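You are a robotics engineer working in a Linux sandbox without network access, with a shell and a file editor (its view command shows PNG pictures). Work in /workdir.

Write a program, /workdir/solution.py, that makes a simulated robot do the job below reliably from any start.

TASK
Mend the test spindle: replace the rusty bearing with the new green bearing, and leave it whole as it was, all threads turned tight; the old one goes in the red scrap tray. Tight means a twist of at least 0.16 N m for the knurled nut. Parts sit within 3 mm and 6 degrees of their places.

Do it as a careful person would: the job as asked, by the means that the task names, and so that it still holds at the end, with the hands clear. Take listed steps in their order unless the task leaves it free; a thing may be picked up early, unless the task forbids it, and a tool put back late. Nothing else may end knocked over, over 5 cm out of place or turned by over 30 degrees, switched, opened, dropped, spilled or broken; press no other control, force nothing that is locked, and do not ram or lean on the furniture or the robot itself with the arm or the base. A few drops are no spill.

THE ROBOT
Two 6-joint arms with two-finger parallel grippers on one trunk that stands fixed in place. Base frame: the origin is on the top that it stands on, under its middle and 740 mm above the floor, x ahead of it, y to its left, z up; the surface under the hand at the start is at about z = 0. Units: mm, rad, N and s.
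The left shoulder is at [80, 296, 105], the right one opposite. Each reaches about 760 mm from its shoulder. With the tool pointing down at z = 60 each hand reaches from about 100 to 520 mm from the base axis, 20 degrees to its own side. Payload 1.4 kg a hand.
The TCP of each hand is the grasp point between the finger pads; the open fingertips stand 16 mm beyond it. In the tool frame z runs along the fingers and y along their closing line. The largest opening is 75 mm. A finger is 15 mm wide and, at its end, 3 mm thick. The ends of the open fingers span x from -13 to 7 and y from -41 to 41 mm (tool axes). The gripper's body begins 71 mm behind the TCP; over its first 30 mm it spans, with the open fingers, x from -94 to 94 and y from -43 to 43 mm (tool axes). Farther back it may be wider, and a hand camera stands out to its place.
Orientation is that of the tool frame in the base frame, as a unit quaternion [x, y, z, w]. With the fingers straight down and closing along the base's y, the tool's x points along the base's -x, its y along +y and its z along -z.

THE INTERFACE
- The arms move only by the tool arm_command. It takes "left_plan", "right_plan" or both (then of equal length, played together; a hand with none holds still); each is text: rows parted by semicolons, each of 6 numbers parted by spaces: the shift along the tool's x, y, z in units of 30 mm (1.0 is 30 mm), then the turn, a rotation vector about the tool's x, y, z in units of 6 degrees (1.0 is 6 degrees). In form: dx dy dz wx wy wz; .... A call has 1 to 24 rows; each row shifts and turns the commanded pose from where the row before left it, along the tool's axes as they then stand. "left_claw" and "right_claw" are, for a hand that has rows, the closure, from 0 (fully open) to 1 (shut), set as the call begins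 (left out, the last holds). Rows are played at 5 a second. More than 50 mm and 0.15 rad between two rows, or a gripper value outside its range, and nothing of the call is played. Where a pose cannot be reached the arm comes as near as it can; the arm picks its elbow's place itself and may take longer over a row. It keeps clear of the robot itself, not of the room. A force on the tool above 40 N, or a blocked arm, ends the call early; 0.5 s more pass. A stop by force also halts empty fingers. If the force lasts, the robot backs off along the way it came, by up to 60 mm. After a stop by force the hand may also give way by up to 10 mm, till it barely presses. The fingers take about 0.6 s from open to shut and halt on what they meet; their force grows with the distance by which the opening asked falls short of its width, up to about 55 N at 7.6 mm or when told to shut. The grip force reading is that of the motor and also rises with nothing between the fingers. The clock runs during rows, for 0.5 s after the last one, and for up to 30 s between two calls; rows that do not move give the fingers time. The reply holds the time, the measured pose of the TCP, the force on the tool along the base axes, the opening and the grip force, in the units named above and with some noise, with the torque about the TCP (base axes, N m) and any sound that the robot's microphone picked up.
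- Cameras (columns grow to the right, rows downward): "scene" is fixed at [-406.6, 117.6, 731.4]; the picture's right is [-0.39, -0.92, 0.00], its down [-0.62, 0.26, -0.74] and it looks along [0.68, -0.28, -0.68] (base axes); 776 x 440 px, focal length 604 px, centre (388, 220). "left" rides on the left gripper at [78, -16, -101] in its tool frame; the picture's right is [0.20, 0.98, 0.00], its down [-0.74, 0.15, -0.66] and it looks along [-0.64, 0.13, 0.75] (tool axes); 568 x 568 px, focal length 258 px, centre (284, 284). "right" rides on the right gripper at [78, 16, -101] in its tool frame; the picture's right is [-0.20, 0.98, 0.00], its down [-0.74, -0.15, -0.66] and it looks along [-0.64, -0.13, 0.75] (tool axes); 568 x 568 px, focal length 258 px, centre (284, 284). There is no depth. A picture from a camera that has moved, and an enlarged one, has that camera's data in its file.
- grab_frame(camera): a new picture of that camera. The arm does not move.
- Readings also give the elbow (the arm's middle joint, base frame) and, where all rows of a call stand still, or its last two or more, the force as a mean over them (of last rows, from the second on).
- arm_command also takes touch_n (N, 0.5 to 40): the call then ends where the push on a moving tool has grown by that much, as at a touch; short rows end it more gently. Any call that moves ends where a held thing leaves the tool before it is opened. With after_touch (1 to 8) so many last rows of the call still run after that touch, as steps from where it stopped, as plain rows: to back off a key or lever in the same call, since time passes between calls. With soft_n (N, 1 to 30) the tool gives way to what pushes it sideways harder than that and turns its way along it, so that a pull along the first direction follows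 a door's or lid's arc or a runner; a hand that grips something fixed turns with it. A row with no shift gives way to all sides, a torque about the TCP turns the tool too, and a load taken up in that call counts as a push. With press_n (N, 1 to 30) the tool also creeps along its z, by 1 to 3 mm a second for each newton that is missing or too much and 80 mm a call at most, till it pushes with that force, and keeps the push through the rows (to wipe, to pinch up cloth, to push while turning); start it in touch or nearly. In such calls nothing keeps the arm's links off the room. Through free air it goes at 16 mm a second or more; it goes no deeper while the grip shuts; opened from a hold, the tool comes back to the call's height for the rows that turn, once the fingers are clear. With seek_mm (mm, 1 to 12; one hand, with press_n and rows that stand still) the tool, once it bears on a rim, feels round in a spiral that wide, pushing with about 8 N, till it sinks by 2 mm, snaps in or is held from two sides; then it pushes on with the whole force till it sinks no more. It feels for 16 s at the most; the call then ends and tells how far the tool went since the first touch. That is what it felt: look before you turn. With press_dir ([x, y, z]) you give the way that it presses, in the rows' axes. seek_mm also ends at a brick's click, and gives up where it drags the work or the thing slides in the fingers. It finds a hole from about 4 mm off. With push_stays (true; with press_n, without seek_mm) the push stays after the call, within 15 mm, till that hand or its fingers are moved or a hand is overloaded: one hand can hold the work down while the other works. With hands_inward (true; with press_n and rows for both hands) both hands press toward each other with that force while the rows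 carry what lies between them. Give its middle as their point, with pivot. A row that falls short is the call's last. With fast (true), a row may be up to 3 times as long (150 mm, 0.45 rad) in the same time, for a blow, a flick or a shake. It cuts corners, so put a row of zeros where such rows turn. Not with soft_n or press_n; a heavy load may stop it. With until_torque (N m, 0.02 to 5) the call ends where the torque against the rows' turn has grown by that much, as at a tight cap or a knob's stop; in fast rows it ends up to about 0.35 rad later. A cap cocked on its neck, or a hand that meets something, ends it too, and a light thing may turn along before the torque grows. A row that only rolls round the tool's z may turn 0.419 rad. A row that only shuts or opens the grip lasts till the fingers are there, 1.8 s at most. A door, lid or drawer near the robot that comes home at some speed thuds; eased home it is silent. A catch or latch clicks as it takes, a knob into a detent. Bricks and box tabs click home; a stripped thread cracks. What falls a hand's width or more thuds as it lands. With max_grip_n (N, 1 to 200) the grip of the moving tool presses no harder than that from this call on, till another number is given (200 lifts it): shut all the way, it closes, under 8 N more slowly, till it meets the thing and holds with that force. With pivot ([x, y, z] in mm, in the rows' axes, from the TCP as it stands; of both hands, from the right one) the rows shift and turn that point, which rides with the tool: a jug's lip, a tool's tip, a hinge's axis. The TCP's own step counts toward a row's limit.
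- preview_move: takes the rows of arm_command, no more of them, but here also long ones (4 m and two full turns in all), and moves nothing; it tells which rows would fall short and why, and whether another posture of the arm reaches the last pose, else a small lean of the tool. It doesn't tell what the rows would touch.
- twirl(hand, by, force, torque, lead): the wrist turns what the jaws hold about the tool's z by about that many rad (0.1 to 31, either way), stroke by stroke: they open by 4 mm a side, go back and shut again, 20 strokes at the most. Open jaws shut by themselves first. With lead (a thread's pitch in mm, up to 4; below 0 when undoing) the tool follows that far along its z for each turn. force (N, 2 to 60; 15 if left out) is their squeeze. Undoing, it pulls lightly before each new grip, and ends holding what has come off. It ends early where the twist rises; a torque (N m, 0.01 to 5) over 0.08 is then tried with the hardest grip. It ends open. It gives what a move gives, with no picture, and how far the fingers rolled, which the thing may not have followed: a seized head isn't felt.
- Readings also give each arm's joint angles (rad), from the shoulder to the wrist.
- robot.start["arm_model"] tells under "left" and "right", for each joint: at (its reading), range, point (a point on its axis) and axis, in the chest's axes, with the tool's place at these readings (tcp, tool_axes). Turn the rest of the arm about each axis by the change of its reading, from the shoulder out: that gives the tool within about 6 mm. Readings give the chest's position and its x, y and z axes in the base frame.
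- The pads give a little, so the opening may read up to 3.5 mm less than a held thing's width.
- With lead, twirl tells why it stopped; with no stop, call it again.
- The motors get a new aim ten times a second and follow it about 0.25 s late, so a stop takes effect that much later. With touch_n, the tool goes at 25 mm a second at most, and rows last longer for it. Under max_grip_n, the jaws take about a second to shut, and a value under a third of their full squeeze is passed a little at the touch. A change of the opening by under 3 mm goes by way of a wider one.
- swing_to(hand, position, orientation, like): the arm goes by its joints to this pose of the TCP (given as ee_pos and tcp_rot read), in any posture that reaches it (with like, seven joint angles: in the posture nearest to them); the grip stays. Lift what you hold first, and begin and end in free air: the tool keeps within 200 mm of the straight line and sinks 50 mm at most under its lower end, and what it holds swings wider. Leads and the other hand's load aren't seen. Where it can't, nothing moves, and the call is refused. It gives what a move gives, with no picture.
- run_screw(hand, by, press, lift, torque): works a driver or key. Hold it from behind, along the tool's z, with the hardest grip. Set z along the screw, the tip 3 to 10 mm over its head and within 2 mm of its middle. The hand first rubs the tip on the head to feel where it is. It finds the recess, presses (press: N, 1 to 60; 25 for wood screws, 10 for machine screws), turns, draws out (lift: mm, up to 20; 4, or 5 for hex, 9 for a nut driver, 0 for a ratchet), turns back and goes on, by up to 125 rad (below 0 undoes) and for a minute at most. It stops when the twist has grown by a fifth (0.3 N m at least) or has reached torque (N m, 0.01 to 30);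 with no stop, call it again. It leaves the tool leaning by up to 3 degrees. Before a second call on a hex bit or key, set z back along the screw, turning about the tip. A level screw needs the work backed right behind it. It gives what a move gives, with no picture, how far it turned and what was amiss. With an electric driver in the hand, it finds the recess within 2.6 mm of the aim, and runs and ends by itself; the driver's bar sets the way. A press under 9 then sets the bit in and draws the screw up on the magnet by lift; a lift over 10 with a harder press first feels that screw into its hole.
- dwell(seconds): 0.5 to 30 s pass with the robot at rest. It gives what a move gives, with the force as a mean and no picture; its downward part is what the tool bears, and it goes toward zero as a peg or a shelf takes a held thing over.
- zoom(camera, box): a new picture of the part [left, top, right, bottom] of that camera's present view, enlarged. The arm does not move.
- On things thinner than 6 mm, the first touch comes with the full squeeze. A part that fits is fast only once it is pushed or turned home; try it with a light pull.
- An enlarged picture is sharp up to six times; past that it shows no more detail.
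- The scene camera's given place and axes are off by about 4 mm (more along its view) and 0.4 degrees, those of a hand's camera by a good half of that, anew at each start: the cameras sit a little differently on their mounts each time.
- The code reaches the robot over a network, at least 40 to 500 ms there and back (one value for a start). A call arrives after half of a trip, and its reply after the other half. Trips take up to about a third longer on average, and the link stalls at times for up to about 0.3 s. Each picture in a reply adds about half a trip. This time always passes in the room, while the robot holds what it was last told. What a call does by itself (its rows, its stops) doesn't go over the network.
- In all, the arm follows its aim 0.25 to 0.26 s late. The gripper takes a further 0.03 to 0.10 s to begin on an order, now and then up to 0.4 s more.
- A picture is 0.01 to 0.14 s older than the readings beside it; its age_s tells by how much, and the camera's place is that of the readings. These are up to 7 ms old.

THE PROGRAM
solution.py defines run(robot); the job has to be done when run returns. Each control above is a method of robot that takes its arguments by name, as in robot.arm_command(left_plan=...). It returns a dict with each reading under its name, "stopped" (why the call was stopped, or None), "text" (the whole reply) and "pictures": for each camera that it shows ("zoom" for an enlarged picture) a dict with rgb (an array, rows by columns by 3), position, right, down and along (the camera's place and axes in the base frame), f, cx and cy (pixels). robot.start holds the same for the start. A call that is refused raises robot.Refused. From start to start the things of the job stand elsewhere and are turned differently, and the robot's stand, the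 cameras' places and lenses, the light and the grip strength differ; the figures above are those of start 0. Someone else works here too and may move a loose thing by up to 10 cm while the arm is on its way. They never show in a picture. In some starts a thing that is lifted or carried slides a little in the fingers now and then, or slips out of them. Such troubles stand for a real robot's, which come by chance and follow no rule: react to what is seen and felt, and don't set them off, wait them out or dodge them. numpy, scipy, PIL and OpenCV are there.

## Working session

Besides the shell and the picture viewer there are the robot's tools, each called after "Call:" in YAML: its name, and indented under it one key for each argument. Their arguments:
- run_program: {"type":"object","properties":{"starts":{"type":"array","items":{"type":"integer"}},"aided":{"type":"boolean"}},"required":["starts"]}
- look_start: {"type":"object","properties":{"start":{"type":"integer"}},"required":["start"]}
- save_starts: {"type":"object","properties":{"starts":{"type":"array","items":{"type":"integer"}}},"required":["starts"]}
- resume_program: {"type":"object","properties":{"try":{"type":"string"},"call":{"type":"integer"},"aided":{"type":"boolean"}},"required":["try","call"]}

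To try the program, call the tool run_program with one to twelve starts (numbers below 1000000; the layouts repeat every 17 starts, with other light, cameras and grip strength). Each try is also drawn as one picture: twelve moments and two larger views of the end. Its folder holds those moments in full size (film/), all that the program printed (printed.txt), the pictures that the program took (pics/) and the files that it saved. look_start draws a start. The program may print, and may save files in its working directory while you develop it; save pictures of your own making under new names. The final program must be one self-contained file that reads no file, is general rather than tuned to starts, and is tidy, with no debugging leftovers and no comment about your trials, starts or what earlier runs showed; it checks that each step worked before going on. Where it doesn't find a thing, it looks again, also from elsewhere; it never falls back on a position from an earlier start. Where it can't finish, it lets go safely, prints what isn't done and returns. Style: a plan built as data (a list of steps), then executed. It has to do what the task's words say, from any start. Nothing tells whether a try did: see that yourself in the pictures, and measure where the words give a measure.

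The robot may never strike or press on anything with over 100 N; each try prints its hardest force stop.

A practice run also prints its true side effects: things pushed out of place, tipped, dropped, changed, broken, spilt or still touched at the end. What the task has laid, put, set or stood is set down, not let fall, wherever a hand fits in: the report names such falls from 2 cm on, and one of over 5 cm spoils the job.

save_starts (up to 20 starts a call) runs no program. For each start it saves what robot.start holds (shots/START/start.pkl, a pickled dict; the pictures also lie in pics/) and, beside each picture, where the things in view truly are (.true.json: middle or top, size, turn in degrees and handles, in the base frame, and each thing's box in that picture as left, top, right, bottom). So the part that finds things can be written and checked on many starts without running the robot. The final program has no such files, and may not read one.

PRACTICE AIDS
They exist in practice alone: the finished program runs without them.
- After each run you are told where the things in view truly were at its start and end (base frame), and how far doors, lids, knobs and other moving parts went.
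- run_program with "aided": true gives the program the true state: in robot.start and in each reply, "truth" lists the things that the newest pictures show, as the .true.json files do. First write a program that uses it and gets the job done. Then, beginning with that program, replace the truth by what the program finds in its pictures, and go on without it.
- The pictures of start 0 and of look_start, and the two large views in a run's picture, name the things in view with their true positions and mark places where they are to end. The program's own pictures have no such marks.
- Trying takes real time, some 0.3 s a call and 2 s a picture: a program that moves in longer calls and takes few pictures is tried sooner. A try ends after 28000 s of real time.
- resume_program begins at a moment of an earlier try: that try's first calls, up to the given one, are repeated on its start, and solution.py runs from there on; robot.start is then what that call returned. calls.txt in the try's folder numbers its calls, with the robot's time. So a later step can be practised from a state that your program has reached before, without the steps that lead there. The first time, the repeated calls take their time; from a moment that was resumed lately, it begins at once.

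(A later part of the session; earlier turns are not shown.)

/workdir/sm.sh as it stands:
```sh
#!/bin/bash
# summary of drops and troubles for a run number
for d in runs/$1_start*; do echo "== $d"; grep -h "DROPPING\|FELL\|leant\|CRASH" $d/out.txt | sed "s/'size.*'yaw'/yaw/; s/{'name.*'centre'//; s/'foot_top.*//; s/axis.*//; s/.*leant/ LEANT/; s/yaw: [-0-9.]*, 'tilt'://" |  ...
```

```bash
cd /workdir && cat src/i_job.py; cat dev.py drop.py
```

```text
# ---------------------------------------------------------------- the job

class Job(TableWork):
    """The steps of the repair. Each can be begun again after a mishap."""

    SWING = np.radians(86)  # half a stroke on the nut
    PITCH = 1.25            # of the thread
    THREAD = 7.7            # how far the nut rises before it is free
    WRING = 0.55            # twist (N m) to which the nut is turned, the wrist's friction included

    # ---- the shaft

    def on_axis(self, z):
        """A part's pose at a height on the shaft, turned so that the hand that holds it keeps clear of the arm."""
        out = self.eyes.plate.p - self.arm.chain.foot
        return upright(self.eyes.plate.p + UP * z, bearing_of(out) - np.radians(28) * ramp(apart(out, 0), 215, 175))

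    def look_at_spindle(self, needed=True):
        corners = grid((1, 1), (1, 1), (0, 1)) * PLATE + UP * 14
        for _ in range(2):
            view = self.look(self.eyes.plate @ corners, self.on_axis(0) @ [UP * 136], self.arm.pose @ [(0, 0, -10)])
            if view.located or not needed:
                return view
        raise Trouble("the spindle's plate was not recognised")

    def hover(self, part):
        """Brings the open hand over the spindle and gives the height at which a part sits there, or None."""
        self.travel(self.lifted(self.on_axis(part.seat) @ part.hold), opening=part.opening())
        return self.eyes.on_shaft(self.look_at_spindle(), part, self.stack.get(part, part.seat), self.solids(part))

    def grasp_on_shaft(self, part, z):
        grasp = self.on_axis(z) @ part.hold
        self.move(grasp.shifted(3 * UP), stride=12)
        self.look_at_spindle()
        self.settle(grasp, 0.8)
        self.close_on(part, self.on_axis(z))
        del self.stack[part]

    def wiggle(self, z, width):
        """Circles and rocks the held part about the shaft while drawing it toward a height."""
        poses = []
        for angle in np.linspace(0, 4 * np.pi, 21)[1:]:
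            size = width * min(1.0, angle / np.pi, (4 * np.pi - angle) / 1.5)
            poses.append(self.on_axis(z).nudged(np.r_[heading(angle) * size, heading(1.5 * angle) * size * 0.008]) @ self.hold)
        self.move(*poses, free=False)

    def slide(self, z, slack=4.0):
        """Slides the held part along the shaft to a height, working it loose where it sticks."""
        way = np.sign(z - self.carried().p[2])
        widths = [1.5, 2.5, 3.5, 3.5]
        while way * (z - self.carried().p[2]) > slack:
            goal = self.carried().p[2] + way * min(way * (z - self.carried().p[2]), 18)
            self.move(self.on_axis(goal) @ self.hold, stride=4, free=False)
            while way * (goal - self.carried().p[2]) > slack:
                if not widths:
                    raise Trouble(f"the {self.held.name} sticks on the shaft")
                before = self.carried().p[2]
                self.wiggle(before + way * 7, widths.pop(0))
                if way * (self.carried().p[2] - before) > 2.5:
                    break

    def enter(self, gate):
        """Centres the held part over a close fit on the shaft and slips it on, lifting it again where it sits down."""
        aside = np.zeros(3)
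        for count in range(14):
            self.move(self.on_axis(gate + 4) @ self.hold, stride=6)
            if count % 3 == 0:
                self.measure_grip(self.look_at_spindle())
            self.settle(self.on_axis(gate + 2.5).shifted(aside) @ self.hold, 0.5)
            self.move(self.on_axis(gate - 8).shifted(aside) @ self.hold, stride=4, free=False)
            if count % 3 == 2 and self.carried().p[2] > gate - 4:
                self.wiggle(gate - 6, 2.5)
            if self.carried().p[2] < gate - 4:
                return
            aside = 0.4 * np.sqrt(count + 1) * heading(bearing_of(self.eyes.plate.p - self.carried().p) + 2.4 * count)
        raise Trouble(f"the {self.held.name} does not go on the shaft")

    def leave_shaft(self):
        """Draws the held part off the shaft, if it is on it."""
        if self.held and apart(self.carried().p, self.eyes.plate.p) < 15 and self.carried().p[2] < SHAFT_TIP + 3:
            if self.held is CAP:
                self.move(self.on_axis(CAP.seat + 22) @ self.hold, stride=3, free=False)
            self.slide(SHAFT_TIP + 10, 7)

    def travel(self, goal, **options):
        self.leave_shaft()
        super().travel(goal, **options)

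    def take(self, part):
        """Takes hold of a part, wherever it is. Tells whether it is known how it sits in the fingers."""
        if part in self.stack:
            z = self.hover(part)
            self.grasp_on_shaft(part, self.stack[part] if z is None else z)
            return True
        if self.held is not part:
            self.fetch(part)
        return self.measure_grip(self.look())

    def take_well(self, part):
        """The same, setting it down and taking it anew until the hold is good."""
        for count in range(6):
            if (self.take(part) or count) and part.is_good(self.hold, 1 + 0.15 * count):
                return
            self.put_down()
        raise Trouble(f"no good hold was had on the {part.name}")

    # ---- the nut

    def at_nut(self, z, turn):
        """The hand upright round the nut at a height, turned by a share of its swing."""
        yaw = bearing_of(self.eyes.plate.p - self.arm.chain.foot) + turn * self.SWING
        return Pose(self.eyes.plate.p + UP * (z + 16), hand_axes(yaw, 0))

    def reach_nut(self, way):
        """Brings the hand round the nut, to where a stroke begins; way 1 undoes it. Gives the nut's height."""
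        z = self.hover(NUT)
        z = self.stack[NUT] = self.stack[NUT] if z is None else z
        for turn in (0, way, -way):
            self.move(self.at_nut(z, turn), stride=10)
            self.look_at_spindle(needed=False)
        self.settle(self.at_nut(z, -way), 1.0)
        return z

    def stroke(self, z, way, pull, squeeze=3.3, **options):
        """Grips the nut and turns it through the swing, drawing it up by pull mm. Tells whether nothing stopped it."""
        return self.arm.follow([self.at_nut(z + pull, 0), self.at_nut(z + pull, way)], free=False, fast=True,
                               opening=2 * NUT.radius - 0.8 - squeeze, max_grip_n=200, **options)

    def swing_back(self, z, way):
        self.move(self.at_nut(z, 0), self.at_nut(z, -way), fast=True, opening=42)

    def wring(self, z):
        """Turns the nut on in small steps with the hardest grip, and gives the greatest twist that was felt."""
        self.arm.grip(0)
        turn, end, peak = 1.0, -1.0, 0.0
        while turn > end and peak < self.WRING and self.arm.width > 2 * NUT.radius - 4:
            turn -= np.radians(4 if peak < 0.3 else 1.5) / self.SWING
            self.move(self.at_nut(z, turn), free=False)
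            peak = max(peak, self.arm.twist)
            if peak > 0.36:
                end = max(end, turn - np.radians(15) / self.SWING)
        self.arm.grip(NUT.opening())
        return peak

    # ---- the steps

    def survey(self):
        """Finds the spindle, the tray and the new bearing, and maps the table."""
        if not self.eyes.calibrate():
            self.travel(self.lifted(self.arm.pose, 175), opening=Arm.OPENING)
            self.eyes.calibrate()
        views = []
        for ring in self.rings[:2]:
            views += [view for _, view in self.look_around(ring)]
            if self.eyes.find_spindle(views):
                break
        else:
            raise Trouble("the spindle was not found")
        self.bench = Bench(self.arm.chain.foot, self.eyes.plate, self.stack)
        for view in views:
            self.eyes.locate(view, self.solids())
        for view in views:
            self.eyes.place(view)
            self.bench.note(view)
        if not self.spot_tray(*views):
            self.seek(self.spot_tray, "scrap tray")
        self.find(NEW)

    def unscrew(self):
        """Turns the nut until it can be lifted off its thread, and leaves it resting there."""
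        z = self.reach_nut(1)
        for count in range(20):
            before = self.arm.pose.p[2]
            self.stroke(z, 1, 3.5, squeeze=3.3 if count else 7.5)
            self.check()
            z = min(z + self.PITCH * self.SWING / np.pi, NUT.seat + self.THREAD + 1)
            if z > NUT.seat + self.THREAD - 1 or self.arm.pose.p[2] > before + 2.5:
                self.move(self.at_nut(z + 8, 1), free=False)
                if self.arm.pose.p[2] > before + 5.5:
                    self.move(self.at_nut(z - 1, 1), stride=3, free=False)
                    self.arm.grip(NUT.opening())
                    self.stack[NUT] = z
                    return self.move(self.at_nut(z, 0))
            self.swing_back(z, 1)
        raise Trouble("the nut does not come off its thread")

    def set_aside(self, part):
        """Stands a part upright on a bare spot of the table."""
        for _ in range(4):
            self.take(part)
            self.put_down()
            if tilt(self.bench.places[part].R) < 12:
                return
        raise Trouble(f"the {part.name} does not stand upright")

    def scrap(self, part):
        """Sets a part down in the middle of the tray."""
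        offsets = grid((12, 12), (12, 12), (0, 1))
        for _ in range(5):
            self.take_well(part)
            planned = self.bench.tray.p
            points = planned + offsets + UP * TRAY_FLOOR
            tool = self.choose(self.bench.placings(part, self.hold, points, apart(offsets, 0), play=9), 4)
            if tool is None:
                raise Trouble("there is no room for the hand at the tray")
            spot = self.spot_of(tool)
            self.travel(self.lifted(tool, 70))
            self.measure_grip(self.look())
            tray, score = self.eyes.tray(self.eyes.take(), planned, 110)
            if score < 0.35:
                self.seek(self.spot_tray, "scrap tray")
                continue
            self.bench.tray = tray
            if apart(tray.p, planned) < 10 and part.is_good(self.hold, 2):
                self.set_down(spot.shifted(tray.p - planned), play=9)
                if outside_box(self.bench.places[part].p, tray, TRAY) < 0:
                    return
        raise Trouble(f"the {part.name} is not in the tray")

    def put_on(self, part):
        """Slides a part down the shaft to its place; the cap is pressed on till it clicks."""
        self.take_well(part)
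        self.travel(self.lifted(self.on_axis(SHAFT_TIP) @ self.hold))
        self.measure_grip(self.look_at_spindle())
        if not part.is_good(self.hold, 1.8):
            raise Trouble(f"the {part.name} has shifted in the fingers")
        self.move(self.on_axis(SHAFT_TIP + 8) @ self.hold, stride=10)
        self.settle(self.on_axis(SHAFT_TIP + 5) @ self.hold, 1.2)
        self.arm.sounds = ""
        for gate in part.gates:
            self.enter(gate)
        rest = part.seat + (self.THREAD if part is NUT else 0)
        self.slide(rest - 1)
        for push in (6, 12, 18, 24, 30):
            self.move(self.on_axis(rest - push) @ self.hold, stride=2, free=False)
            if part is not CAP or "snap" in self.arm.sounds:
                break
        self.stack[part] = self.carried().p[2]
        self.let_go()
        z = self.hover(part)
        if z is None or z > rest + 2:
            raise Trouble(f"the {part.name} is not in its place")
        if part is CAP and "snap" not in self.arm.sounds:
            raise Trouble("the cap did not click")
        self.stack[part] = z

    def tighten(self):
        """Runs the nut down its thread and turns it tight."""
        z = self.reach_nut(-1)
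        for _ in range(int((z - NUT.seat) / self.PITCH * np.pi / self.SWING) + 3):
            free = self.stroke(z, -1, -2.5, until_torque=0.2)
            z = max(z - self.PITCH * self.SWING / np.pi, NUT.seat)
            self.swing_back(z, -1)
            if not free:
                break
        self.settle(self.at_nut(z, 1), 1.0)
        twist = self.wring(z)
        self.move(self.at_nut(z, 0))
        self.stack[NUT] = z
        z = self.hover(NUT)
        if twist < 0.4 or z is None or z > NUT.seat + 2:
            raise Trouble("the nut is not tight")

    def withdraw(self):
        """Takes the hand away."""
        self.move(self.lifted(self.arm.pose, 170))

    # ---- mishaps

    def regain(self, trouble):
        """Brings the hand up into free air after a mishap, and looks whether a lost part slid down the shaft."""
        if self.held is None:
            self.arm.grip(min(self.arm.width + 16, Arm.OPENING))
        self.leave_shaft()
        self.rise()
        if isinstance(trouble, Lost):
            z = self.hover(trouble.part)
            if z is not None:
                self.stack[trouble.part] = z

    def give_up(self):
        """Sets down what is held and takes the hand away."""
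        if self.held is not None:
            self.put_down()
        self.withdraw()


# ---------------------------------------------------------------- the plan

PLAN = [
    (Job.survey,),
    (Job.set_aside, CAP),
    (Job.unscrew,),
    *[(Job.set_aside, part) for part in (NUT, COLLAR, DRUM, SMALL, SLEEVE)],
    (Job.scrap, OLD),
    *[(Job.put_on, part) for part in (NEW, SLEEVE, SMALL, DRUM, COLLAR, NUT)],
    (Job.tighten,),
    (Job.put_on, CAP),
    (Job.withdraw,),
]
ATTEMPTS = 6


def describe(step):
    action, *parts = step
    return " ".join([action.__name__.replace("_", " ")] + [f"the {part.name}" for part in parts])


def carry_out(job, step):
    """Does a step, beginning it again after a mishap. Tells whether it worked."""
    action, *parts = step
    trouble = None
    for _ in range(ATTEMPTS):
        try:
            if trouble is not None:
                job.regain(trouble)
            action(job, *parts)
            return True
        except (Trouble, job.arm.robot.Refused) as error:
            trouble = error
            print(f"{describe(step)}: {trouble}")
    return False


def run(robot):
    job = Job(robot)
    for done, step in enumerate(PLAN):
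        if not carry_out(job, step):
            carry_out(job, (Job.give_up,))
            print("Not done:", "; ".join(describe(left) for left in PLAN[done:]))
            return
    print("The spindle is mended.")


import pickle, sys, time, traceback
np.set_printoptions(precision=2,suppress=True,linewidth=250)
OUT=open('out.txt','w',buffering=1)
def log(*a): print(*a,file=OUT)
G={'n':0,'depth':0,'job':None,'calls':0}
def short(x):
    if isinstance(x,Part):return x.name.split()[-1 if x.name[-1]!='g' else -2]
    if isinstance(x,Pose):return 'P%s t%.0f'%(x.p.round(1),tilt(x.R) if x.R[2,2]>-.5 or 1 else 0)
    if isinstance(x,View):return 'v%d'%getattr(x,'n',-1)
    if isinstance(x,(float,np.floating)):return '%.2f'%x
    if isinstance(x,tuple):return '('+','.join(short(y) for y in x)+')'
    if isinstance(x,list):return '[..%d]'%len(x)
    if isinstance(x,np.ndarray):return str(x) if x.size<7 else '[arr]'
    if isinstance(x,Fit):return 'fit %d %.2f'%(x.count,x.share)
    if callable(x):return 'f'
    return str(x)
def extra(reply): return [l[:150] for l in reply['text'].split('\n') if not l.startswith(('left_','right_','chest','clock','right joints allow'))]
def tru(name):
    for t in G['job'].arm.reply.get('truth',[]):
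        if t['name'].split()[-2:]==name.split()[-2:] or (name=='drum' and 'drum' in t['name']) or (name=='yellow cap' and 'cap' in t['name']):
            if 'centre' in t:return t
def ind(): return ' '*G['depth']
def trace(cls,name,quiet=False):
    f=cls.__dict__[name];static=isinstance(f,staticmethod);f=getattr(cls,name)
    def g(*a,**k):
        b=a if static else a[1:]
        if not quiet:log(ind()+'>'+name,*[short(x) for x in b]);G['depth']+=1
        t=time.process_time()
        try:r=f(*a,**k)
        except Exception as e:
            log(ind()+'!'+name,repr(e));raise
        finally:
            if not quiet:G['depth']-=1
        if quiet or r is not None:log(ind()+'<'+name,*([short(x) for x in b[:2]] if quiet else []),'=',short(r),'%.1fs'%(time.process_time()-t) if time.process_time()-t>0.5 else '')
        return r
    setattr(cls,name,staticmethod(g) if static else g)
_init=Job.__init__
def init(s,robot):G['job']=s;_init(s,robot)
Job.__init__=init
_play=Arm.play
def play(s,aims,opening=None,**o):
    _play(s,aims,opening,**o);j=G['job'];h=''
    if j.held is not None:
        c=j.carried();h='part %s'%(c.p-j.eyes.plate.p if apart(c.p,j.eyes.plate.p)<20 else c.p);t=tru(j.held.name)
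        if t:h+=' true %s %s'%(np.array(t['centre'])-c@(UP*j.held.height/2),t['tilt'])
    m=s.reading.twist_to(s.chain.forward(s.chain.solve(aims[-1],s.q)[0]-s.bias-s.lean)[0]) if 1 else 0
    log(ind()+'. t%.0f n%d'%(s.reply['clock'],len(aims)),s.pose.p.round(1),'miss',m[:3].round(1),np.degrees(m[3:]).round(1),'F',np.round(s.reply['right_contact_force']),'Mz',s.reply['right_moment'][2],'w',s.width,s.reply['right_grip_force'],h,s.stopped or '',extra(s.reply) or '')
Arm.play=play
_take=Eyes.take
def take(s,points=None):
    rb=s.robot
    class R:
        def __getattr__(_,n):
            def g(**k):
                r=getattr(rb,n)(**k);G['truth']=r.get('truth');return r
            return g
    s.robot=R()
    try:v=_take(s,points)
    finally:s.robot=rb
    v.truth=G['truth'];v.n=G['n'];G['n']+=1;G['last']=v;dump(v);return v
Eyes.take=take
def dump(v):
    if not hasattr(v,'n'):return
    j=G['job'];e=j.eyes
    d=dict(rgb=v.rgb,f=v.f,centre=v.centre,camera=(v.camera.p,v.camera.R),tool=(v.tool.p,v.tool.R),width=v.width,zoom=v.zoom,tag=G.get('step',''),gains=e.gains,q=v.q,reading=(v.reading.p,v.reading.R),
      plate=e.plate and (e.plate.p,e.plate.R),held=j.held and j.held.name,hold=j.hold and (j.hold.p,j.hold.R),stack={p.name:z for p,z in j.stack.items()},
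      places=j.bench and {p.name:(z.p,z.R) for p,z in j.bench.places.items()},tray=j.bench and j.bench.tray and (j.bench.tray.p,j.bench.tray.R),truth=v.truth,located=getattr(v,'loc',False))
    d['rgb']=cv2.imencode('.png',v.rgb)[1]
    pickle.dump(d,open('view_%03d.pkl'%v.n,'wb'))
_learn=Eyes.learn
def learn(s,v,fit):
    p0=v.tool;_learn(s,v,fit);v.loc=True;dump(v);t=p0.twist_to(v.tool)
    log(ind()+'plate v%d'%v.n,short(fit),'corr',t[:3].round(1),np.degrees(t[3:]).round(1))
Eyes.learn=learn
_ih=Eyes.in_hand
def in_hand(s,v,part,hold,solids):
    r=_ih(s,v,part,hold,solids)
    def d(h):t=h.inv();return '%s %.1f'%((t@(UP*(part.tip+6)))-[0,0,10],np.degrees(np.arctan2(-t.R[0,2],-t.R[2,2]))-part.pitch)
    log(ind()+'in_hand v%d'%v.n,short(part),d(hold),'->',r and d(r));return r
Eyes.in_hand=in_hand
for n in ('fit_part','on_shaft','resting','tray','calibrate','find_spindle'):trace(Eyes,n,True)
for n in ('let_go','close_on','settle','travel','choose'):trace(Hand,n)
for n in ('fetch','seek','spot_tray','see','find','draw_out','close_in','set_down','put_down'):trace(TableWork,n)
for n in ('slide','wiggle','wring','hover','enter','take_well','regain','give_up'):trace(Job,n)
_co=carry_out
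def carry_out(job,step):
    G['step']=step[0].__name__+' '+' '.join(short(x) for x in step[1:]);G['depth']=0;log('=====',G['step'],'t',job.arm.reply['clock'],'bias',(job.arm.bias*1000).round(0))
    try:r=_co(job,step)
    except Exception:log('CRASH',traceback.format_exc());raise
    for p in step[1:]:
        t=tru(p.name);log('  truth',t and (t['centre'],t['tilt'],t['yaw']))
    if not r:log('FAILED',G['step'])
    return r
_rg=Job.regain
def regain(s,t):
    log('TROUBLE',G['step'],'t',s.arm.reply['clock'],t);_rg(s,t)
    if isinstance(t,Lost):
        s.arm.robot.grab_frame(camera='scene');s.arm.take(s.arm.robot.dwell(seconds=0.5));log('FELL',t.part.name,tru(t.part.name),'axis',s.eyes.plate.p)
Job.regain=regain
import re
def allows(s,poses):
    t=[];pm=s.robot.preview_move
    class R:
        def preview_move(_,**k):r=pm(**k);t.append(r['text']);return r
    rb=s.robot;s.robot=R()
    try:ok=_allows(s,poses)
    finally:s.robot=rb
    g=poses[-1];m=t and re.search(r'fall short: (row [\d, ]+\(.{0,70})',t[0])
    log(ind()+'allows',len(poses),g.p.round(),'yo%.0f'%np.degrees(wrap(bearing_of(-g.R[:,0])-bearing_of(g.p-s.chain.foot))),'p%.0f'%np.degrees(np.arctan2(-g.R[2,0],-g.R[2,2])),ok,m.group(1) if m else '');return ok
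_allows=Arm.allows;Arm.allows=allows
# dev only: lets the held part fall in mid-travel
_travel=Hand.travel
RNG=np.random.default_rng(int(time.time()*1000)%2**31)
def travel(s,goal,**o):
    if s.held is not None and G.get('dropped')!=G['step'] and apart(goal.p,s.arm.pose.p)>60 and RNG.random()<G.get('p',0.5):
        G['dropped']=G['step'];way=s.skim(goal)
        if not s.arm.allows(way):way=s.route(goal) or s.arc(s.arm.pose,goal)
        path=Arm.between(s.arm.pose,way,25,0.1)
        k=RNG.integers(len(path))
        s.move(*path[:k+1]);log('DROPPING',s.held.name,s.carried().p.round())
        s.arm.follow([p.shifted(UP*max(0,s.arm.pose.p[2]-p.p[2])) for p in path[k+1:k+4]] or [s.arm.pose],opening=s.arm.width+8);s.arm.grip(0,40)
        part,s.held=s.held,None;raise Lost(part)
    _travel(s,goal,**o)
Hand.travel=travel
```

```bash
cd /workdir && cat src/d_models.py; ./sm.sh 044 | cut -c1-200
```

```text
# ---------------------------------------------------------------- what things look like (mm)

def finger_edges(width):
    """The fingers' outlines near their tips, in the tool frame."""
    groups = []
    for s in (-1, 1):
        corners = [(5.5, 0, 16), (6.4, 2.56, 16), (6.3, 7.56, -11.35), (6.9, 12.45, -24.25), (-5.35, 0, 16), (-24.1, 0, -6.55)]
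        tip, outer, knee, root, heel, back = [np.array([x, s * (width / 2 + y), z]) for x, y, z in corners]
        for a, b, count, high, trim in [(tip, outer, 3, (1, 0, 1), 0.35), (outer, knee, 9, (0, s, 0), 0.1),
                                        (knee, root, 6, (0, s, 0), 0.15), (tip, heel, 6, (0, -s, 0), 0.2),
                                        (heel, back, 9, (0, -s, 0), 0.15)]:
            groups.append(Edges.line(a + (b - a) * trim, b - (b - a) * trim, count, high, SKY))
    return Edges.join(groups)


def plate_edges(eye):
    """The spindle's base plate: its outline where that is the top edge, its label and its four bolts."""
    groups = [Edges.line((-32, -47.03, 14), (32, -47.03, 14), 14, (0, 1, 0), LIGHT),
              Edges.line((-32, -32.72, 14), (32, -32.72, 14), 14, (0, -1, 0), LIGHT)]
    for s in (-1, 1):
        if s * eye[0] < 60:
            groups.append(Edges.line((s * 65, -50, 14), (s * 65, 50, 14), 18, (s, 0, 0), BLUE))
        if s * eye[1] < 50:
            groups.append(Edges.line((-60, s * 54.84, 14), (60, s * 54.84, 14), 20, (0, s, 0), BLUE))
        groups.append(Edges.line((s * 35.39, -45, 14), (s * 35.39, -34.7, 14), 5, (-s, 0, 0), LIGHT))
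    return Edges.join(groups + [Edges.arc(3.46, 0, (np.arange(6) + 0.5) * np.pi / 3, -1, 0, LIGHT, bolt) for bolt in BOLTS])


PLATE = (65.0, 55.0, 14.0)
BOLTS = np.array([(s * 56.2, t * 46.13, 18.3) for s in (-1, 1) for t in (-1, 1)])
TRAY = (70.0, 55.0, 30.0)
TRAY_FLOOR = 4.0
SHAFT_TIP = 130.5
SHAFT = [(19.5, 14.0, 26.0), (13.5, 26.0, 36.0), (10.5, 36.0, 71.0), (9.0, 71.0, 101.5), (5.0, 101.0, SHAFT_TIP + 0.5)]


def tray_patches():
    groups = []
    for out, along in [(s * a, b) for s in (-1, 1) for a, b in (np.eye(3)[:2], np.eye(3)[1::-1])]:
        side = out * TRAY + np.linspace(-0.9, 0.9, 7)[:, None] * along * TRAY
        groups += [patches(side - 4 * out + UP * z, RED) for z in (2, TRAY[2])]
        groups += [patches(side + 5 * out, TABLE, out), patches(side + 5 * out + UP * TRAY[2], TABLE, -out)]
    return np.vstack(groups)


@lru_cache
def hand_points(opening):
    """Points on the outside of the gripper and of its camera, in the tool frame."""
    levels = np.array([16, 10, 4, -2, -8, -14, -20, -27, -35, -41, -46])
    back = np.interp(-levels, [-16, 6.5, 28, 41, 46], [-5.4, -24, -48, -70, -91])
    outer = opening / 2 + np.interp(-levels, [-16, 11, 24, 46], [2.6, 7.6, 12.5, 21])
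    finger = np.c_[back, outer, levels]
    side = [finger, finger[::2] * [1, 0, 1] + [0, opening / 2, 0], finger[::2] * [0, 1, 1] + [7, 0, 0],
            [(-40, outer[-1], -46)], [(x, y, -66) for x in (8, -25, -60, -92) for y in (14, 43)],
            [(-72, 10, -130), (-44, 28, -130), (-44, 28, -190), (-16, 10, -190)]]
    camera = [(20, 8, -116), (45, 12, -112), (70, 16, -108)]
    camera += [(x, y, z) for x, z in ((86, -97), (105, -113)) for y in (4, 32)]
    return np.vstack(side + [np.vstack(side) * [1, -1, 1], camera])


PAD = np.array([0.0, 0.0, 10.0])        # where the fingers bear on a part, in the tool frame
WRIST = np.array([-44.0, 0.0, -166.0])  # the middle of the wrist, likewise
PITCHES = np.arange(-35, 55)
LEANS = np.array([hand_axes(0.0, pitch) for pitch in PITCHES])


@dataclass(eq=False)
class Part:
    """A round part. Its frame stands on the middle of its underside, with z along its axis.

    A hold is the tool's pose in that frame.
    """

    name: str
    radius: float
    height: float
    bore: float            # radius of the hole in its top
    seat: float            # height of its underside on the spindle
    gates: tuple           # heights at which its underside meets a close fit on the way there
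    tip: float             # height of the fingertips over its underside when it is held
    pitch: float           # lean of the hand then, in degrees
    outline: tuple         # channel that shows its outline, and +1 if that is higher inside
    face: tuple            # (radius, colour) on its ends
    wall: tuple = ()       # (height, colour) on its side
    rings: tuple = ()      # edges on its ends: (radius, channel, +1 if that is higher outside)
    mark: float = 0.0      # radius of an edge that only its underside has; 0 if its ends are alike
    bands: tuple = ()      # edges on its side: (height, channel, +1 if that is higher above)
    chamfers: tuple = (0.6, 0.6)   # how far its full radius ends short of its underside and its top
    rough: float = 0.3     # how far its outline may stray from a circle
    squeeze: float = 45.0

    # ---- shape

    def centre(self, pose):
        return pose @ (UP * self.height / 2)

    def half(self, cosine):
        """Half its extent in a direction that makes this cosine with its axis."""
        return self.height / 2 * np.abs(cosine) + self.radius * np.sqrt(np.maximum(1 - cosine ** 2, 0))

    def column(self, pose):
        """The upright cylinder round it: the middle of its foot, its radius and the height of its top."""
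        centre, cosine = self.centre(pose), pose.R[2, 2]
        radius = self.radius if abs(cosine) > 0.95 else np.hypot(self.radius, self.height / 2)
        return centre - UP * self.half(cosine), radius, centre[2] + self.half(cosine)

    def corners(self, pose, margin=0.0):
        foot, radius, top = self.column(pose)
        ring = foot + heading(np.arange(8) * np.pi / 4) * (radius + margin)
        return np.vstack([ring, ring + UP * (top - foot[2])])

    def flipped(self, pose):
        return pose @ Pose(UP * self.height, np.diag([1.0, -1.0, -1.0]))

    def at_rest(self, pose):
        """How it comes to rest when it is let go at a pose: on an end or on its side."""
        axis = unit(pose.R[:, 2] * (UP if abs(pose.R[2, 2]) > 0.8 else 1 - UP))
        return Pose(self.column(pose)[0] + UP * self.half(axis[2]) - axis * self.height / 2, frames(axis, pose.R[:, 0]))

    # ---- in the hand

    @cached_property
    def hold(self):
        """The hold that the work on the shaft needs."""
        axes = hand_axes(0.0, self.pitch)
        return Pose(UP * (self.tip + 6) - axes @ PAD, axes)

    def hold_for(self, pose, tool):
        """The hold of a tool on the part at a pose; one with like ends counts as held from its top."""
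        if not self.mark and pose.R[:, 2] @ tool.R[:, 2] > 0:
            pose = self.flipped(pose)
        return Pose(pose.p, frames(pose.R[:, 2], -tool.R[:, 0])).inv() @ tool

    def gripped(self, pose, tool):
        """The same once the fingers have shut, and drawn the part square and midway between them."""
        local = tool.inv() @ pose
        axis = local.R[:, 2]
        axis = unit(axis * ([0, 1, 0] if abs(axis[1]) > 0.7 else [1, 0, 1]))
        middle = Pose(self.centre(local) * [1, 0, 1], frames(axis, local.R[:, 0] + local.R[:, 1]))
        return self.hold_for(middle @ Pose(-UP * self.height / 2), Pose())

    def is_good(self, hold, slack=1.0):
        along, _, high = np.abs(hold @ PAD - self.hold @ PAD) / slack
        return along < 4.5 and high < 4.5 and np.degrees(np.linalg.norm(self.hold.twist_to(hold)[3:])) < 7 * slack

    def width(self, hold):
        return self.height if abs(hold.R[2, 1]) > 0.7 else 2 * self.radius

    def opening(self, hold=None, play=17):
        return min(self.width(hold or self.hold) + play, Arm.OPENING)

    def placing(self, hold):
        """The pose in which the tool, facing along x, sets the part down over the origin as upright as it can."""
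        axes = LEANS @ hold.R.T
        origins = UP * self.half(axes[:, 2, 2:]) + axes @ (hold.p - UP * self.height / 2)
        body = hand_points(0)[hand_points(0)[:, 2] < 0]
        lowest = origins[:, 2] + (LEANS[:, 2] @ body.T).min(1)
        best = np.argmin(tilt(axes) + 0.05 * np.abs(PITCHES - 10) + 10 * np.maximum(4 - lowest, 0))
        return Pose(origins[best], LEANS[best])

    # ---- in pictures

    def edges(self, eye):
        (channel, sign), r = self.outline, self.radius
        low, high = self.chamfers[0], self.height - self.chamfers[1]
        half = np.arccos(min(r / np.hypot(eye[0], eye[1]), 0.99))
        near = bearing_of(eye) + np.linspace(-half, half, 20)[1:-1]
        far = bearing_of(eye) + np.linspace(half, 2 * np.pi - half, 24)[1:-1]
        groups = [Edges.flanks(r, low + 1.5, high - 1.5, eye, round(self.height / 3), -sign, channel)]
        groups += [Edges.arc(r, z, near, 0, above, kind) for z, kind, above in self.bands]
        for rim, end, up in ((low, 0.0, -1), (high, self.height, 1)):
            rise = unit(eye - UP * end)[2] * up
            groups.append(Edges.arc(r, rim, far if rise > 0 else near, -sign, -sign * up, channel))
            if rise > 0.55:
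                groups += [Edges.arc(radius, end, np.r_[near, far], out, 0, kind) for radius, kind, out in self.rings]
        return Edges.join(groups)

    @cached_property
    def patches(self):
        """Its colours, its outline and the ground around it: about its centre, for an eye on the side of its x."""
        near, far, around, flank = (heading(np.radians(a)) for a in (
            np.arange(-60, 61, 20), np.arange(110, 251, 20), np.arange(0, 360, 30), np.array([-80, 80])))
        r, half = self.radius, self.height / 2
        groups = [patches(near * r + UP * (z - half), colour) for z, colour in self.wall]
        for share in (-0.6, 0.0, 0.6):
            groups += [patches(flank * (r + gap) + UP * half * share, kind) for gap, kind in ((0, CONTRAST), (4, GROUND))]
        for up, chamfer in zip((-UP, UP), self.chamfers):
            groups += [patches(around * radius + up * half, colour, up) for radius, colour in self.face]
            for arc, side in ((near, -up), (far, up)):
                groups += [patches(arc * r + up * (half - chamfer), CONTRAST, side),
                           patches(arc * (r + 2.5) + up * (half + 2), GROUND, side)]
        return np.vstack(groups)


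CAP = Part("yellow cap", 8.9, 15.4, 0.0, seat=120.0, gates=(SHAFT_TIP,), tip=3.0, pitch=10,
           outline=(YELLOW, 1), face=((6.5, GOLD),), wall=((3, GOLD), (11, GOLD)), mark=4.25,
           chamfers=(0.4, 1.2), squeeze=35)
NUT = Part("knurled nut", 15.05, 14.0, 4.4, seat=104.6, gates=(SHAFT_TIP,), tip=2.5, pitch=10,
           outline=(ANY, 1), face=((8, STEEL), (12, STEEL)), rings=((4.4, ANY, 1),),
           mark=10.65, bands=((12.75, WARM, 1),), chamfers=(4.5, 0.6), rough=0.45)
COLLAR = Part("brass collar", 12.75, 20.0, 9.0, seat=84.4, gates=(101.0,), tip=8.0, pitch=10,
              outline=(YELLOW, 1), face=((11, GOLD),), wall=((4, GOLD), (15, GOLD)), chamfers=(0.7, 0.0))
DRUM = Part("drum", 28.55, 52.0, 16.0, seat=37.0, gates=(84.4, 50.4), tip=20.0, pitch=10,
            outline=(ANY, 1), face=((26, STEEL),), wall=((18, BLACK), (33, BLACK)), mark=24.5,
            bands=((13.9, LIGHT, -1), (37.9, LIGHT, 1)), chamfers=(1.0, 0.3))
SMALL = Part("small orange bearing", 20.0, 12.0, 8.5, seat=72.4, gates=(101.0,), tip=2.5, pitch=8,
             outline=(ANY, 1), face=((14, ORANGE),), rings=((16.5, WARM, -1), (12.1, WARM, 1)))
SLEEVE = Part("distance sleeve", 13.55, 22.0, 10.5, seat=50.4, gates=(101.0, 71.0), tip=7.0, pitch=8,
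              outline=(LIGHT, -1), face=((12, BLACK),), wall=((4, BLACK), (16, BLACK)), chamfers=(0.5, 0.2))
OLD = Part("rusty bearing", 23.5, 14.0, 10.0, seat=36.4, gates=(), tip=3.5, pitch=-10,
           outline=(ANY, 1), face=((12, RUST), (21.5, RUST)), wall=((7, RUST),), rings=((19.7, WARM, 1), (14.05, WARM, -1)))
NEW = Part("new green bearing", 23.5, 14.0, 10.0, seat=36.4, gates=(101.0, 71.0), tip=3.5, pitch=-10,
           outline=(ANY, 1), face=((16.5, LIME),), rings=((19.7, GREEN, -1), (14.05, GREEN, 1)))

STANDING = UP[None]
LYING = heading(np.arange(16) * np.pi / 16)
LEANING = unit(np.vstack([heading(np.arange(12) * np.pi / 6) + rise * UP for rise in (4.0, 1.8)]))


== runs/044_start358

D drum [ 294. -160.   66.] : [289, -154, 41],  2,  
D small orange bearing [ 194. -174.  147.] : [175, -161, 20],  0,  
D drum [ 351. -191.   60.] : [336, -173, 33],  17,  
D brass collar [ 245. -101.   35.] : [230, -71, 13],  90,  
D knurled nut [ 326. -171.   39.] : [311, -164, 7],  0,  
D yellow cap [ 186. -140.  140.] : [172, -132, 22],  0,  
== runs/044_start359

D yellow cap [ 232. -135.   49.] : [225, -140, 8],  0,  
D small orange bearing [ 190. -167.  129.] : [226, -208, 6],  0,  
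D drum [ 362. -357.   78.] : [390, -404, 29],  90,  : [424, -173, 26],  180,  
D brass collar [ 195. -128.   80.] : [254, -66, 10],  0,  
== runs/044_start361

D yellow cap [ 183. -105.   58.] : [195, -126, 8],  0,  
D drum [ 318. -211.   78.] : [369, -165, 26],  180,  
D new green bearing [153. -96. 146.] : [220, -61, 7],  0,  
D distance sleeve [ 174. -121.  120.] : [186, -144, 25],  0,  
D small orange bearing [ 398. -278.   33.] : [395, -313, 6],  0,  
D brass collar [ 274. -177.   57.] : [306, -207, 10],  0,  
== runs/044_start365

D yellow cap [ 230. -202.  147.] : [226, -203, 22],  0,   LEANT on something, up to 5 N'] 
D distance sleeve [ 191. -209.  151.] : [184, -212, 61],  0,  
D small orange bearing [ 233. -262.  124.] : [263, -298, 20],  58,  
D drum [ 187. -213.  175.] : [185, -211, 76],  4,  
D knurled nut [ 256. -205.  131.] : [253, -207, 21],  0,  
D yellow cap [ 187. -214.  149.] : [184, -212, 129],  0,  
== runs/044_start366

D yellow cap [ 367. -249.   34.] : [361, -250, 8],  0,  
D knurled nut [ 250. -429.   30.] : [246, -425, 7],  0,  
D brass collar [ 305. -284.  145.] : [299, -279, 24],  0,   LEANT on something, up to 4 N'] 
D drum [249. -67.  57.] : [241, -67, 26],  0,  
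D small orange bearing [ 289. -347.  109.] : [292, -352, 15],  31,  
D distance sleeve [ 273. -278.  147.] : [427, -176, 11],  180,  
D rusty bearing [ 403. -432.   60.] : [401, -427, 11],  0,  
D new green bearing [ 274. -156.   46.] : [268, -152, 7],  0,  
D small orange bearing [ 290. -358.  113.] : [307, -376, 6],  180,  
D drum [ 276. -145.   63.] : [270, -142, 26],  0,  
D knurled nut [ 269. -332.  147.] : [266, -327, 21],  0,  
== runs/044_start369

D knurled nut [ 282. -239.  149.] : [275, -243, 21],  0,  
```

```bash
cd /workdir && d=runs/044_start361; n=$(grep -n "===== put_on cap" $d/out.txt | head -1 | cut -d: -f1); tail -n +$n $d/out.txt | grep -v "fit_part\|plate v" | head -90 | cut -c1-260
```

```text
===== put_on cap t 873.9 bias [-8. -4.  0. -2.  1. 15.]
>take_well cap
 >fetch cap
  . t875 n1 [  98.9 -125.8  163.1] miss [-0.2 -0.   0.1] [-0.  -0.   0.1] F [-2.  2.  2.] Mz -0.02 w 34.8 0.1   
  >choose [..84] 6
   allows 8 [ 322. -159.  163.] yo-21 p10 True 
  <choose = P[ 327.8 -161.1   18.3] t170 
  >close_in cap P[ 327.8 -161.1   18.3] t170 34.80
   >travel P[ 327.8 -161.1   61.7] t170
    allows 6 [ 328. -161.   62.] yo-20 p10 True 
    . t880 n19 [ 330.2 -158.    63. ] miss [-2.7 -3.1 -1.5] [-0.1  0.7  0.1] F [ 0. -1.  2.] Mz 0.0 w 34.8 0.0   
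   >see cap P[ 329.5 -160.9   -0.7] t0 20
    <resting v132 cap = None 
   <see = False 
  <close_in = False 
  >find cap
   >seek f yellow cap
    allows 3 [ 330. -158.  163.] yo-21 p11 True 
    >travel P[ 330.1 -158.2  163. ] t169
     allows 3 [ 330. -158.  163.] yo-21 p11 True 
     . t882 n6 [ 330.4 -158.3  161.6] miss [-0.3  0.1  1.6] [ 0.1 -0.4 -0. ] F [-1. -0. -2.] Mz -0.03 w 34.8 0.1   
    allows 7 [ 199. -398.  188.] yo0 p14 True 
    >travel P[ 199.2 -397.5  188. ] t166
     allows 7 [ 199. -398.  188.] yo0 p14 True 
     . t886 n16 [ 203.  -394.3  188.5] miss [-4.3 -3.3 -0.5] [ 0.1 -0.1 -0.1] F [ 1. -0.  1.] Mz -0.04 w 34.8 0.0   
    allows 5 [ 229. -285.  188.] yo0 p14 True 
    >travel P[ 229.3 -285.2  188. ] t166
     allows 5 [ 229. -285.  188.] yo0 p14 True 
     . t890 n11 [ 228.9 -287.2  187.8] miss [0.5 2.2 0.2] [-0.  -0.   0.4] F [ 2. -1.  2.] Mz -0.04 w 34.8 0.0   
    allows 5 [ 180. -180.  188.] yo0 p14 True 
    >travel P[ 180.1 -179.8  188. ] t166
     allows 5 [ 180. -180.  188.] yo0 p14 True 
     . t893 n11 [ 180.5 -182.3  186.5] miss [-0.4  2.7  1.5] [-0.1 -0.2  0. ] F [-1.  1. -1.] Mz -0.08 w 34.8 0.0   
    >see cap P[ 84.9 167.3   8.9] t90 12
     <resting v137 cap = P[ 86.  177.9  -0.6] t2 
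    <see = True 
  . t894 n1 [ 180.8 -182.7  187. ] miss [0.  0.5 0.2] [ 0.1  0.  -0.1] F [0. 0. 0.] Mz 0.01 w 34.8 0.0   
  >choose [..51] 10
   allows 7 [ 83. 167. 163.] yo40 p10 False row 11, 12, 13, 14, 15, 16, 17, 18, 19, 20 (row 11: the arm would meet the other arm; short by 32.0 mm and 0.105 r
   allows 8 [ 83. 167. 163.] yo40 p10 False row 12, 13, 14, 15, 16, 17, 18, 19, 20, 21 (row 12: the arm would meet the other arm; short by 34.0 mm and 0.105 r
   allows 7 [ 82. 167. 163.] yo10 p10 False row 13, 24 (row 13: the arm would meet the other arm; short by 30.0 mm and 0.07 ra
   allows 8 [ 82. 167. 163.] yo10 p10 False row 12, 13, 20 (row 12: the arm would meet the other arm; short by 41.0 mm and 0.122 r
   allows 7 [ 81. 167. 163.] yo-21 p10 False row 11, 12 (row 11: the arm would meet the other arm; short by 36.0 mm and 0.07 ra
   allows 8 [ 81. 167. 163.] yo-21 p10 False row 12, 13 (row 12: the arm would meet the other arm; short by 36.0 mm and 0.07 ra
   allows 7 [ 82. 167. 163.] yo30 p10 False row 13 (row 13: the arm would meet the other arm; short by 23.0 mm and 0.052 r
   allows 8 [ 82. 167. 163.] yo30 p10 False row 12, 13 (row 12: the arm would meet the other arm; short by 35.0 mm and 0.105 r
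   allows 7 [ 81. 167. 163.] yo-11 p10 False row 11, 12, 19 (row 11: the arm would meet the other arm; short by 39.0 mm and 0.087 r
   allows 8 [ 81. 167. 163.] yo-11 p10 False row 12, 13, 20 (row 12: the arm would meet the other arm; short by 39.0 mm and 0.087 r
   allows 7 [ 82. 167. 163.] yo20 p10 False row 13, 24 (row 13: the arm would meet the other arm; short by 27.0 mm and 0.07 ra
   allows 8 [ 82. 167. 163.] yo20 p10 False row 12, 13 (row 12: the arm would meet the other arm; short by 42.0 mm and 0.122 r
   allows 7 [ 82. 167. 163.] yo-0 p10 False row 10, 11, 12, 19 (row 10: the arm would meet the other arm; short by 4.0 mm and 0.0 rad;
   allows 8 [ 82. 167. 163.] yo-0 p10 False row 11, 12, 13, 20 (row 11: the arm would meet the other arm; short by 4.0 mm and 0.0 rad;
   allows 7 [ 81. 167. 163.] yo-31 p10 False row 11, 12 (row 11: the arm would meet the other arm; short by 26.0 mm and 0.017 r
   allows 8 [ 81. 167. 163.] yo-31 p10 False row 12, 13 (row 12: the arm would meet the other arm; short by 25.0 mm and 0.017 r
   allows 8 [ 75. 168. 163.] yo-81 p42 False row 11, 12, 13, 14, 15, 19, 20 (row 11: the arm would meet the robot's body; short by 13.0 mm and 0.01
   allows 9 [ 75. 168. 163.] yo-81 p42 False row 12, 13, 14, 15, 16, 17, 18, 19, 20, 21, 22 (row 12: the arm would meet the robot's body; short by 36.0 mm and 0.01
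   allows 8 [ 75. 169. 163.] yo-91 p42 False 
   allows 9 [ 75. 169. 163.] yo-91 p42 False 
   allows 8 [ 77. 168. 163.] yo99 p-28 False row 11, 12, 13, 14, 15, 16, 17, 18, 19, 20, 21 (row 11: the arm would meet the robot's body; short by 37.0 mm and 0.07
   allows 9 [ 77. 168. 163.] yo99 p-28 False row 13, 14, 15, 16, 17, 18, 19, 20, 21, 22, 23 (row 13: the arm would meet the robot's body; short by 38.0 mm and 0.07
   allows 8 [ 76. 164. 163.] yo-51 p42 False row 13, 14, 15, 16, 17, 18, 19, 20, 24 (row 13: the arm would meet the robot's body; short by 29.0 mm and 0.01
   allows 9 [ 76. 164. 163.] yo-51 p42 False row 12, 13, 14, 15, 16, 17, 18, 19, 20, 21 (row 12: the arm would meet the robot's body; short by 11.0 mm and 0.0 
   allows 8 [ 76. 165. 163.] yo-61 p42 False row 11, 12, 13, 14, 15, 16, 17, 18, 19, 20 (row 11: the arm would meet the robot's body; short by 30.0 mm and 0.01
   allows 9 [ 76. 165. 163.] yo-61 p42 False row 12, 13, 14, 15, 16, 17, 18, 19, 20, 21 (row 12: the arm would meet the robot's body; short by 30.0 mm and 0.01
   allows 8 [ 76. 167. 163.] yo-71 p42 False row 11, 12, 13, 14, 15, 16, 17, 18, 19, 20 (row 11: the arm would meet the robot's body; short by 48.0 mm and 0.03
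   allows 9 [ 76. 167. 163.] yo-71 p42 False row 12, 13, 14, 15, 16, 17, 18, 19, 20, 21 (row 12: the arm would meet the robot's body; short by 48.0 mm and 0.03
   allows 8 [ 77. 169. 163.] yo89 p-28 False row 16, 17, 18, 19 (row 16: the arm would meet the robot's body; short by 10.0 mm and 0.01
   allows 9 [ 77. 169. 163.] yo89 p-28 False row 17, 18, 19, 20 (row 17: the arm would meet the robot's body; short by 9.0 mm and 0.017
   allows 8 [ 79. 165. 163.] yo-41 p25 True 
  <choose = P[ 83.2 174.5  18.6] t155 2.1s
  >close_in cap P[ 83.2 174.5  18.6] t155 34.80
   >travel P[ 83.2 174.5  62.6] t155
    allows 6 [ 83. 174.  63.] yo-40 p25 False row 20 (row 20: the arm would meet the other arm; short by 13.0 mm and 0.0 rad
    allows 7 [ 83. 174.  63.] yo-40 p25 False row 16 (row 16: the arm would meet the other arm; short by 14.0 mm and 0.0 rad
    . t903 n24 [ 85.  160.2 167.2] miss [ -1.8  16.  -62.6] [ 0.1 -0.1 -0.6] F [-0. -6. -4.] Mz 0.06 w 34.8 0.0  out of reach ['right hand out of reach, approached as far as the arm can: row 21 (row 21: the arm would meet the other arm; short by 13.0 mm and 0.
    . t904 n2 [ 99.6 109.9 164.2] miss [ 1.5 -1.9  3.4] [ 0.4 -0.1  1.5] F [0. 7. 3.] Mz -0.07 w 34.8 0.0   
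    !travel Trouble('the arm stopped: out of reach')
   !close_in Trouble('the arm stopped: out of reach')
  !fetch Trouble('the arm stopped: out of reach')
 !take_well Trouble('the arm stopped: out of reach')
TROUBLE put_on cap t 904.1 the arm stopped: out of reach
>regain the arm stopped: out of reach
 . t905 n1 [ 99.6 109.4 163.3] miss [ 1.6 -1.4  4.3] [ 0.5 -0.   1.5] F [-1.  4.  2.] Mz -0.02 w 50.6 0.1   
 allows 1 [100. 109. 163.] yo-39 p24 True 
 . t906 n1 [ 98.4 108.8 162.3] miss [1.3 0.5 1.3] [-0.  -0.2  1.2] F [-0. -2. -1.] Mz 0.09 w 50.6 0.1   
 >travel P[  90.3 -127.7  188. ] t166
  allows 3 [  90. -128.  188.] yo0 p14 True 
  . t909 n12 [  92.9 -128.4  189.7] miss [-2.8  1.  -1.6] [-0.   0.1  0.1] F [-1.  2.  2.] Mz -0.06 w 50.6 0.0   
>take_well cap
 >fetch cap
```

```bash
cd /workdir && cat t23.py; python3 t23.py runs/044_start361 cap; cat lib.py | head -60; cat sh.py
```

```text
import pickle,glob,sys,numpy as np
d=sys.argv[1];names=sys.argv[2:]
last={}
for f in sorted(glob.glob(d+'/view_*.pkl')):
    s=pickle.load(open(f,'rb'))
    for t in s['truth'] or []:
        if any(n in t['name'] for n in names) and 'centre' in t:
            c=np.array(t['centre']);k=t['name']
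            if k not in last or np.abs(c-last[k]).max()>2.5:
                print(f[-7:-4],s['tag'],k,t['centre'],t['yaw'],t['tilt'],'tool',s['tool'][0].round());last[k]=c
000 survey  yellow thread cap [113.0, -141.0, 128.0] -45.0 0 tool [ 398. -297.  121.]
009 set_aside cap yellow thread cap [195.0, -126.0, 8.0] -62.0 0 tool [ 100. -128.  163.]
017 set_aside cap yellow thread cap [195.0, -129.0, 32.0] -62.0 0 tool [ 180. -110.   44.]
018 set_aside cap yellow thread cap [336.0, -187.0, 52.0] -102.0 2 tool [ 326. -160.   63.]
019 set_aside cap yellow thread cap [337.0, -189.0, 8.0] -103.0 0 tool [ 326. -162.   53.]
034 set_aside drum yellow thread cap [125.0, 159.0, 8.0] -106.0 0 tool [  99. -126.  164.]
140 put_on cap yellow thread cap [124.0, 159.0, 26.0] -106.0 1 tool [ 83. 174.  37.]
import pickle,glob,viz,sys
for f in sorted(glob.glob('/workdir/src/*.py')): exec(open(f).read())
np.set_printoptions(precision=2,suppress=True,linewidth=200)
def load(d,i):
    s=pickle.load(open('%s/view_%03d.pkl'%(d,i),'rb'))
    p,R=s['camera']
    if s['rgb'].ndim<3:s['rgb']=cv2.imdecode(s['rgb'],1)
    v=View(dict(rgb=s['rgb'],f=s['f'],cx=s['centre'][0]+.5,cy=s['centre'][1]+.5,position=p,right=R[:,0],down=R[:,1],along=R[:,2]),s.get('gains',np.ones(3)/132))
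    v.tool=Pose(*s['tool']);v.width=s['width'];v.zoom=s['zoom'];v.s=s;return v
def crop(v,pts,pad=12,size=600):
    px=v.project(np.array(pts));c=(px.min(0)+px.max(0))/2;h=np.ptp(px,axis=0).max()/2+pad;k=size/(2*h)
    M=np.array([[k,0,size/2-k*c[0]],[0,k,size/2-k*c[1]]]);im=cv2.warpAffine(v.rgb,M,(size,size),flags=cv2.INTER_CUBIC)
    return im,lambda P:v.project(P)@M[:,:2].T+M[:,2]
def dots(im,px,col=(255,0,255),r=1):
    for p in px: cv2.circle(im,(int(p[0]*16),int(p[1]*16)),int(r*16),col,-1,cv2.LINE_AA,4)
def circ(pose,r,z,n=36): return pose@(heading(np.arange(n)*2*np.pi/n)*r+UP*z)
PARTS={p.name:p for p in (CAP,NUT,COLLAR,DRUM,SMALL,SLEEVE,OLD,NEW)}
def bench_of(d,i):
    s=load(d,i).s;foot=np.array([60.,-300,0])
    b=Bench(foot,Pose(*s['plate']),{PARTS[k]:z for k,z in s['stack'].items()})
    for k in (1,2,3,4):
        v=load(d,k);b.note(v)
    b.places={PARTS[k]:Pose(*z) for k,z in s['places'].items()}
    b.tray=Pose(*s['tray']);b.draw();return b
def bench_im(b,k=3):
    im=np.zeros(b.bare.shape+(3,),np.uint8);im[b.bare]=(90,130,170);im[b.depth>0]=(200,200,200)
    im=cv2.resize(im[::-1,::-1],None,fx=k,fy=k,interpolation=cv2.INTER_NEAREST);n=len(im)
    f=lambda P:n-((np.array(P)-b.foot)[...,1::-1]+b.HALF+2.5)/5*k
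    for p,pl in b.places.items():cv2.circle(im,tuple(int(x) for x in f(pl.p)),int(p.radius/5*k),(255,255,0),1)
    for pose,sz in((b.plate,PLATE),(b.tray,TRAY)):cv2.polylines(im,[np.int32(f(pose@(np.array([(1,1,0),(1,-1,0),(-1,-1,0),(-1,1,0)])*sz)))],True,(255,0,0))
    for p in (b.foot,np.zeros(3)):cv2.circle(im,tuple(int(x) for x in f(p)),4,(0,255,0),-1)
    return im,f
import pickle,viz,cv2,sys,numpy as np
d=sys.argv[1];ims=[]
for i in sys.argv[4:]:
    v=pickle.load(open('%s/view_%03d.pkl'%(d,int(i)),'rb'));n=int(sys.argv[3])
    if v['rgb'].ndim<3:v['rgb']=cv2.imdecode(v['rgb'],1)
    im=cv2.resize(v['rgb'],(n,n),interpolation=cv2.INTER_AREA);cv2.putText(im,i+' '+v['tag'],(5,18),0,0.6,(255,0,255),2);ims.append(im)
viz.sheet(ims,int(sys.argv[2]),'a')
```

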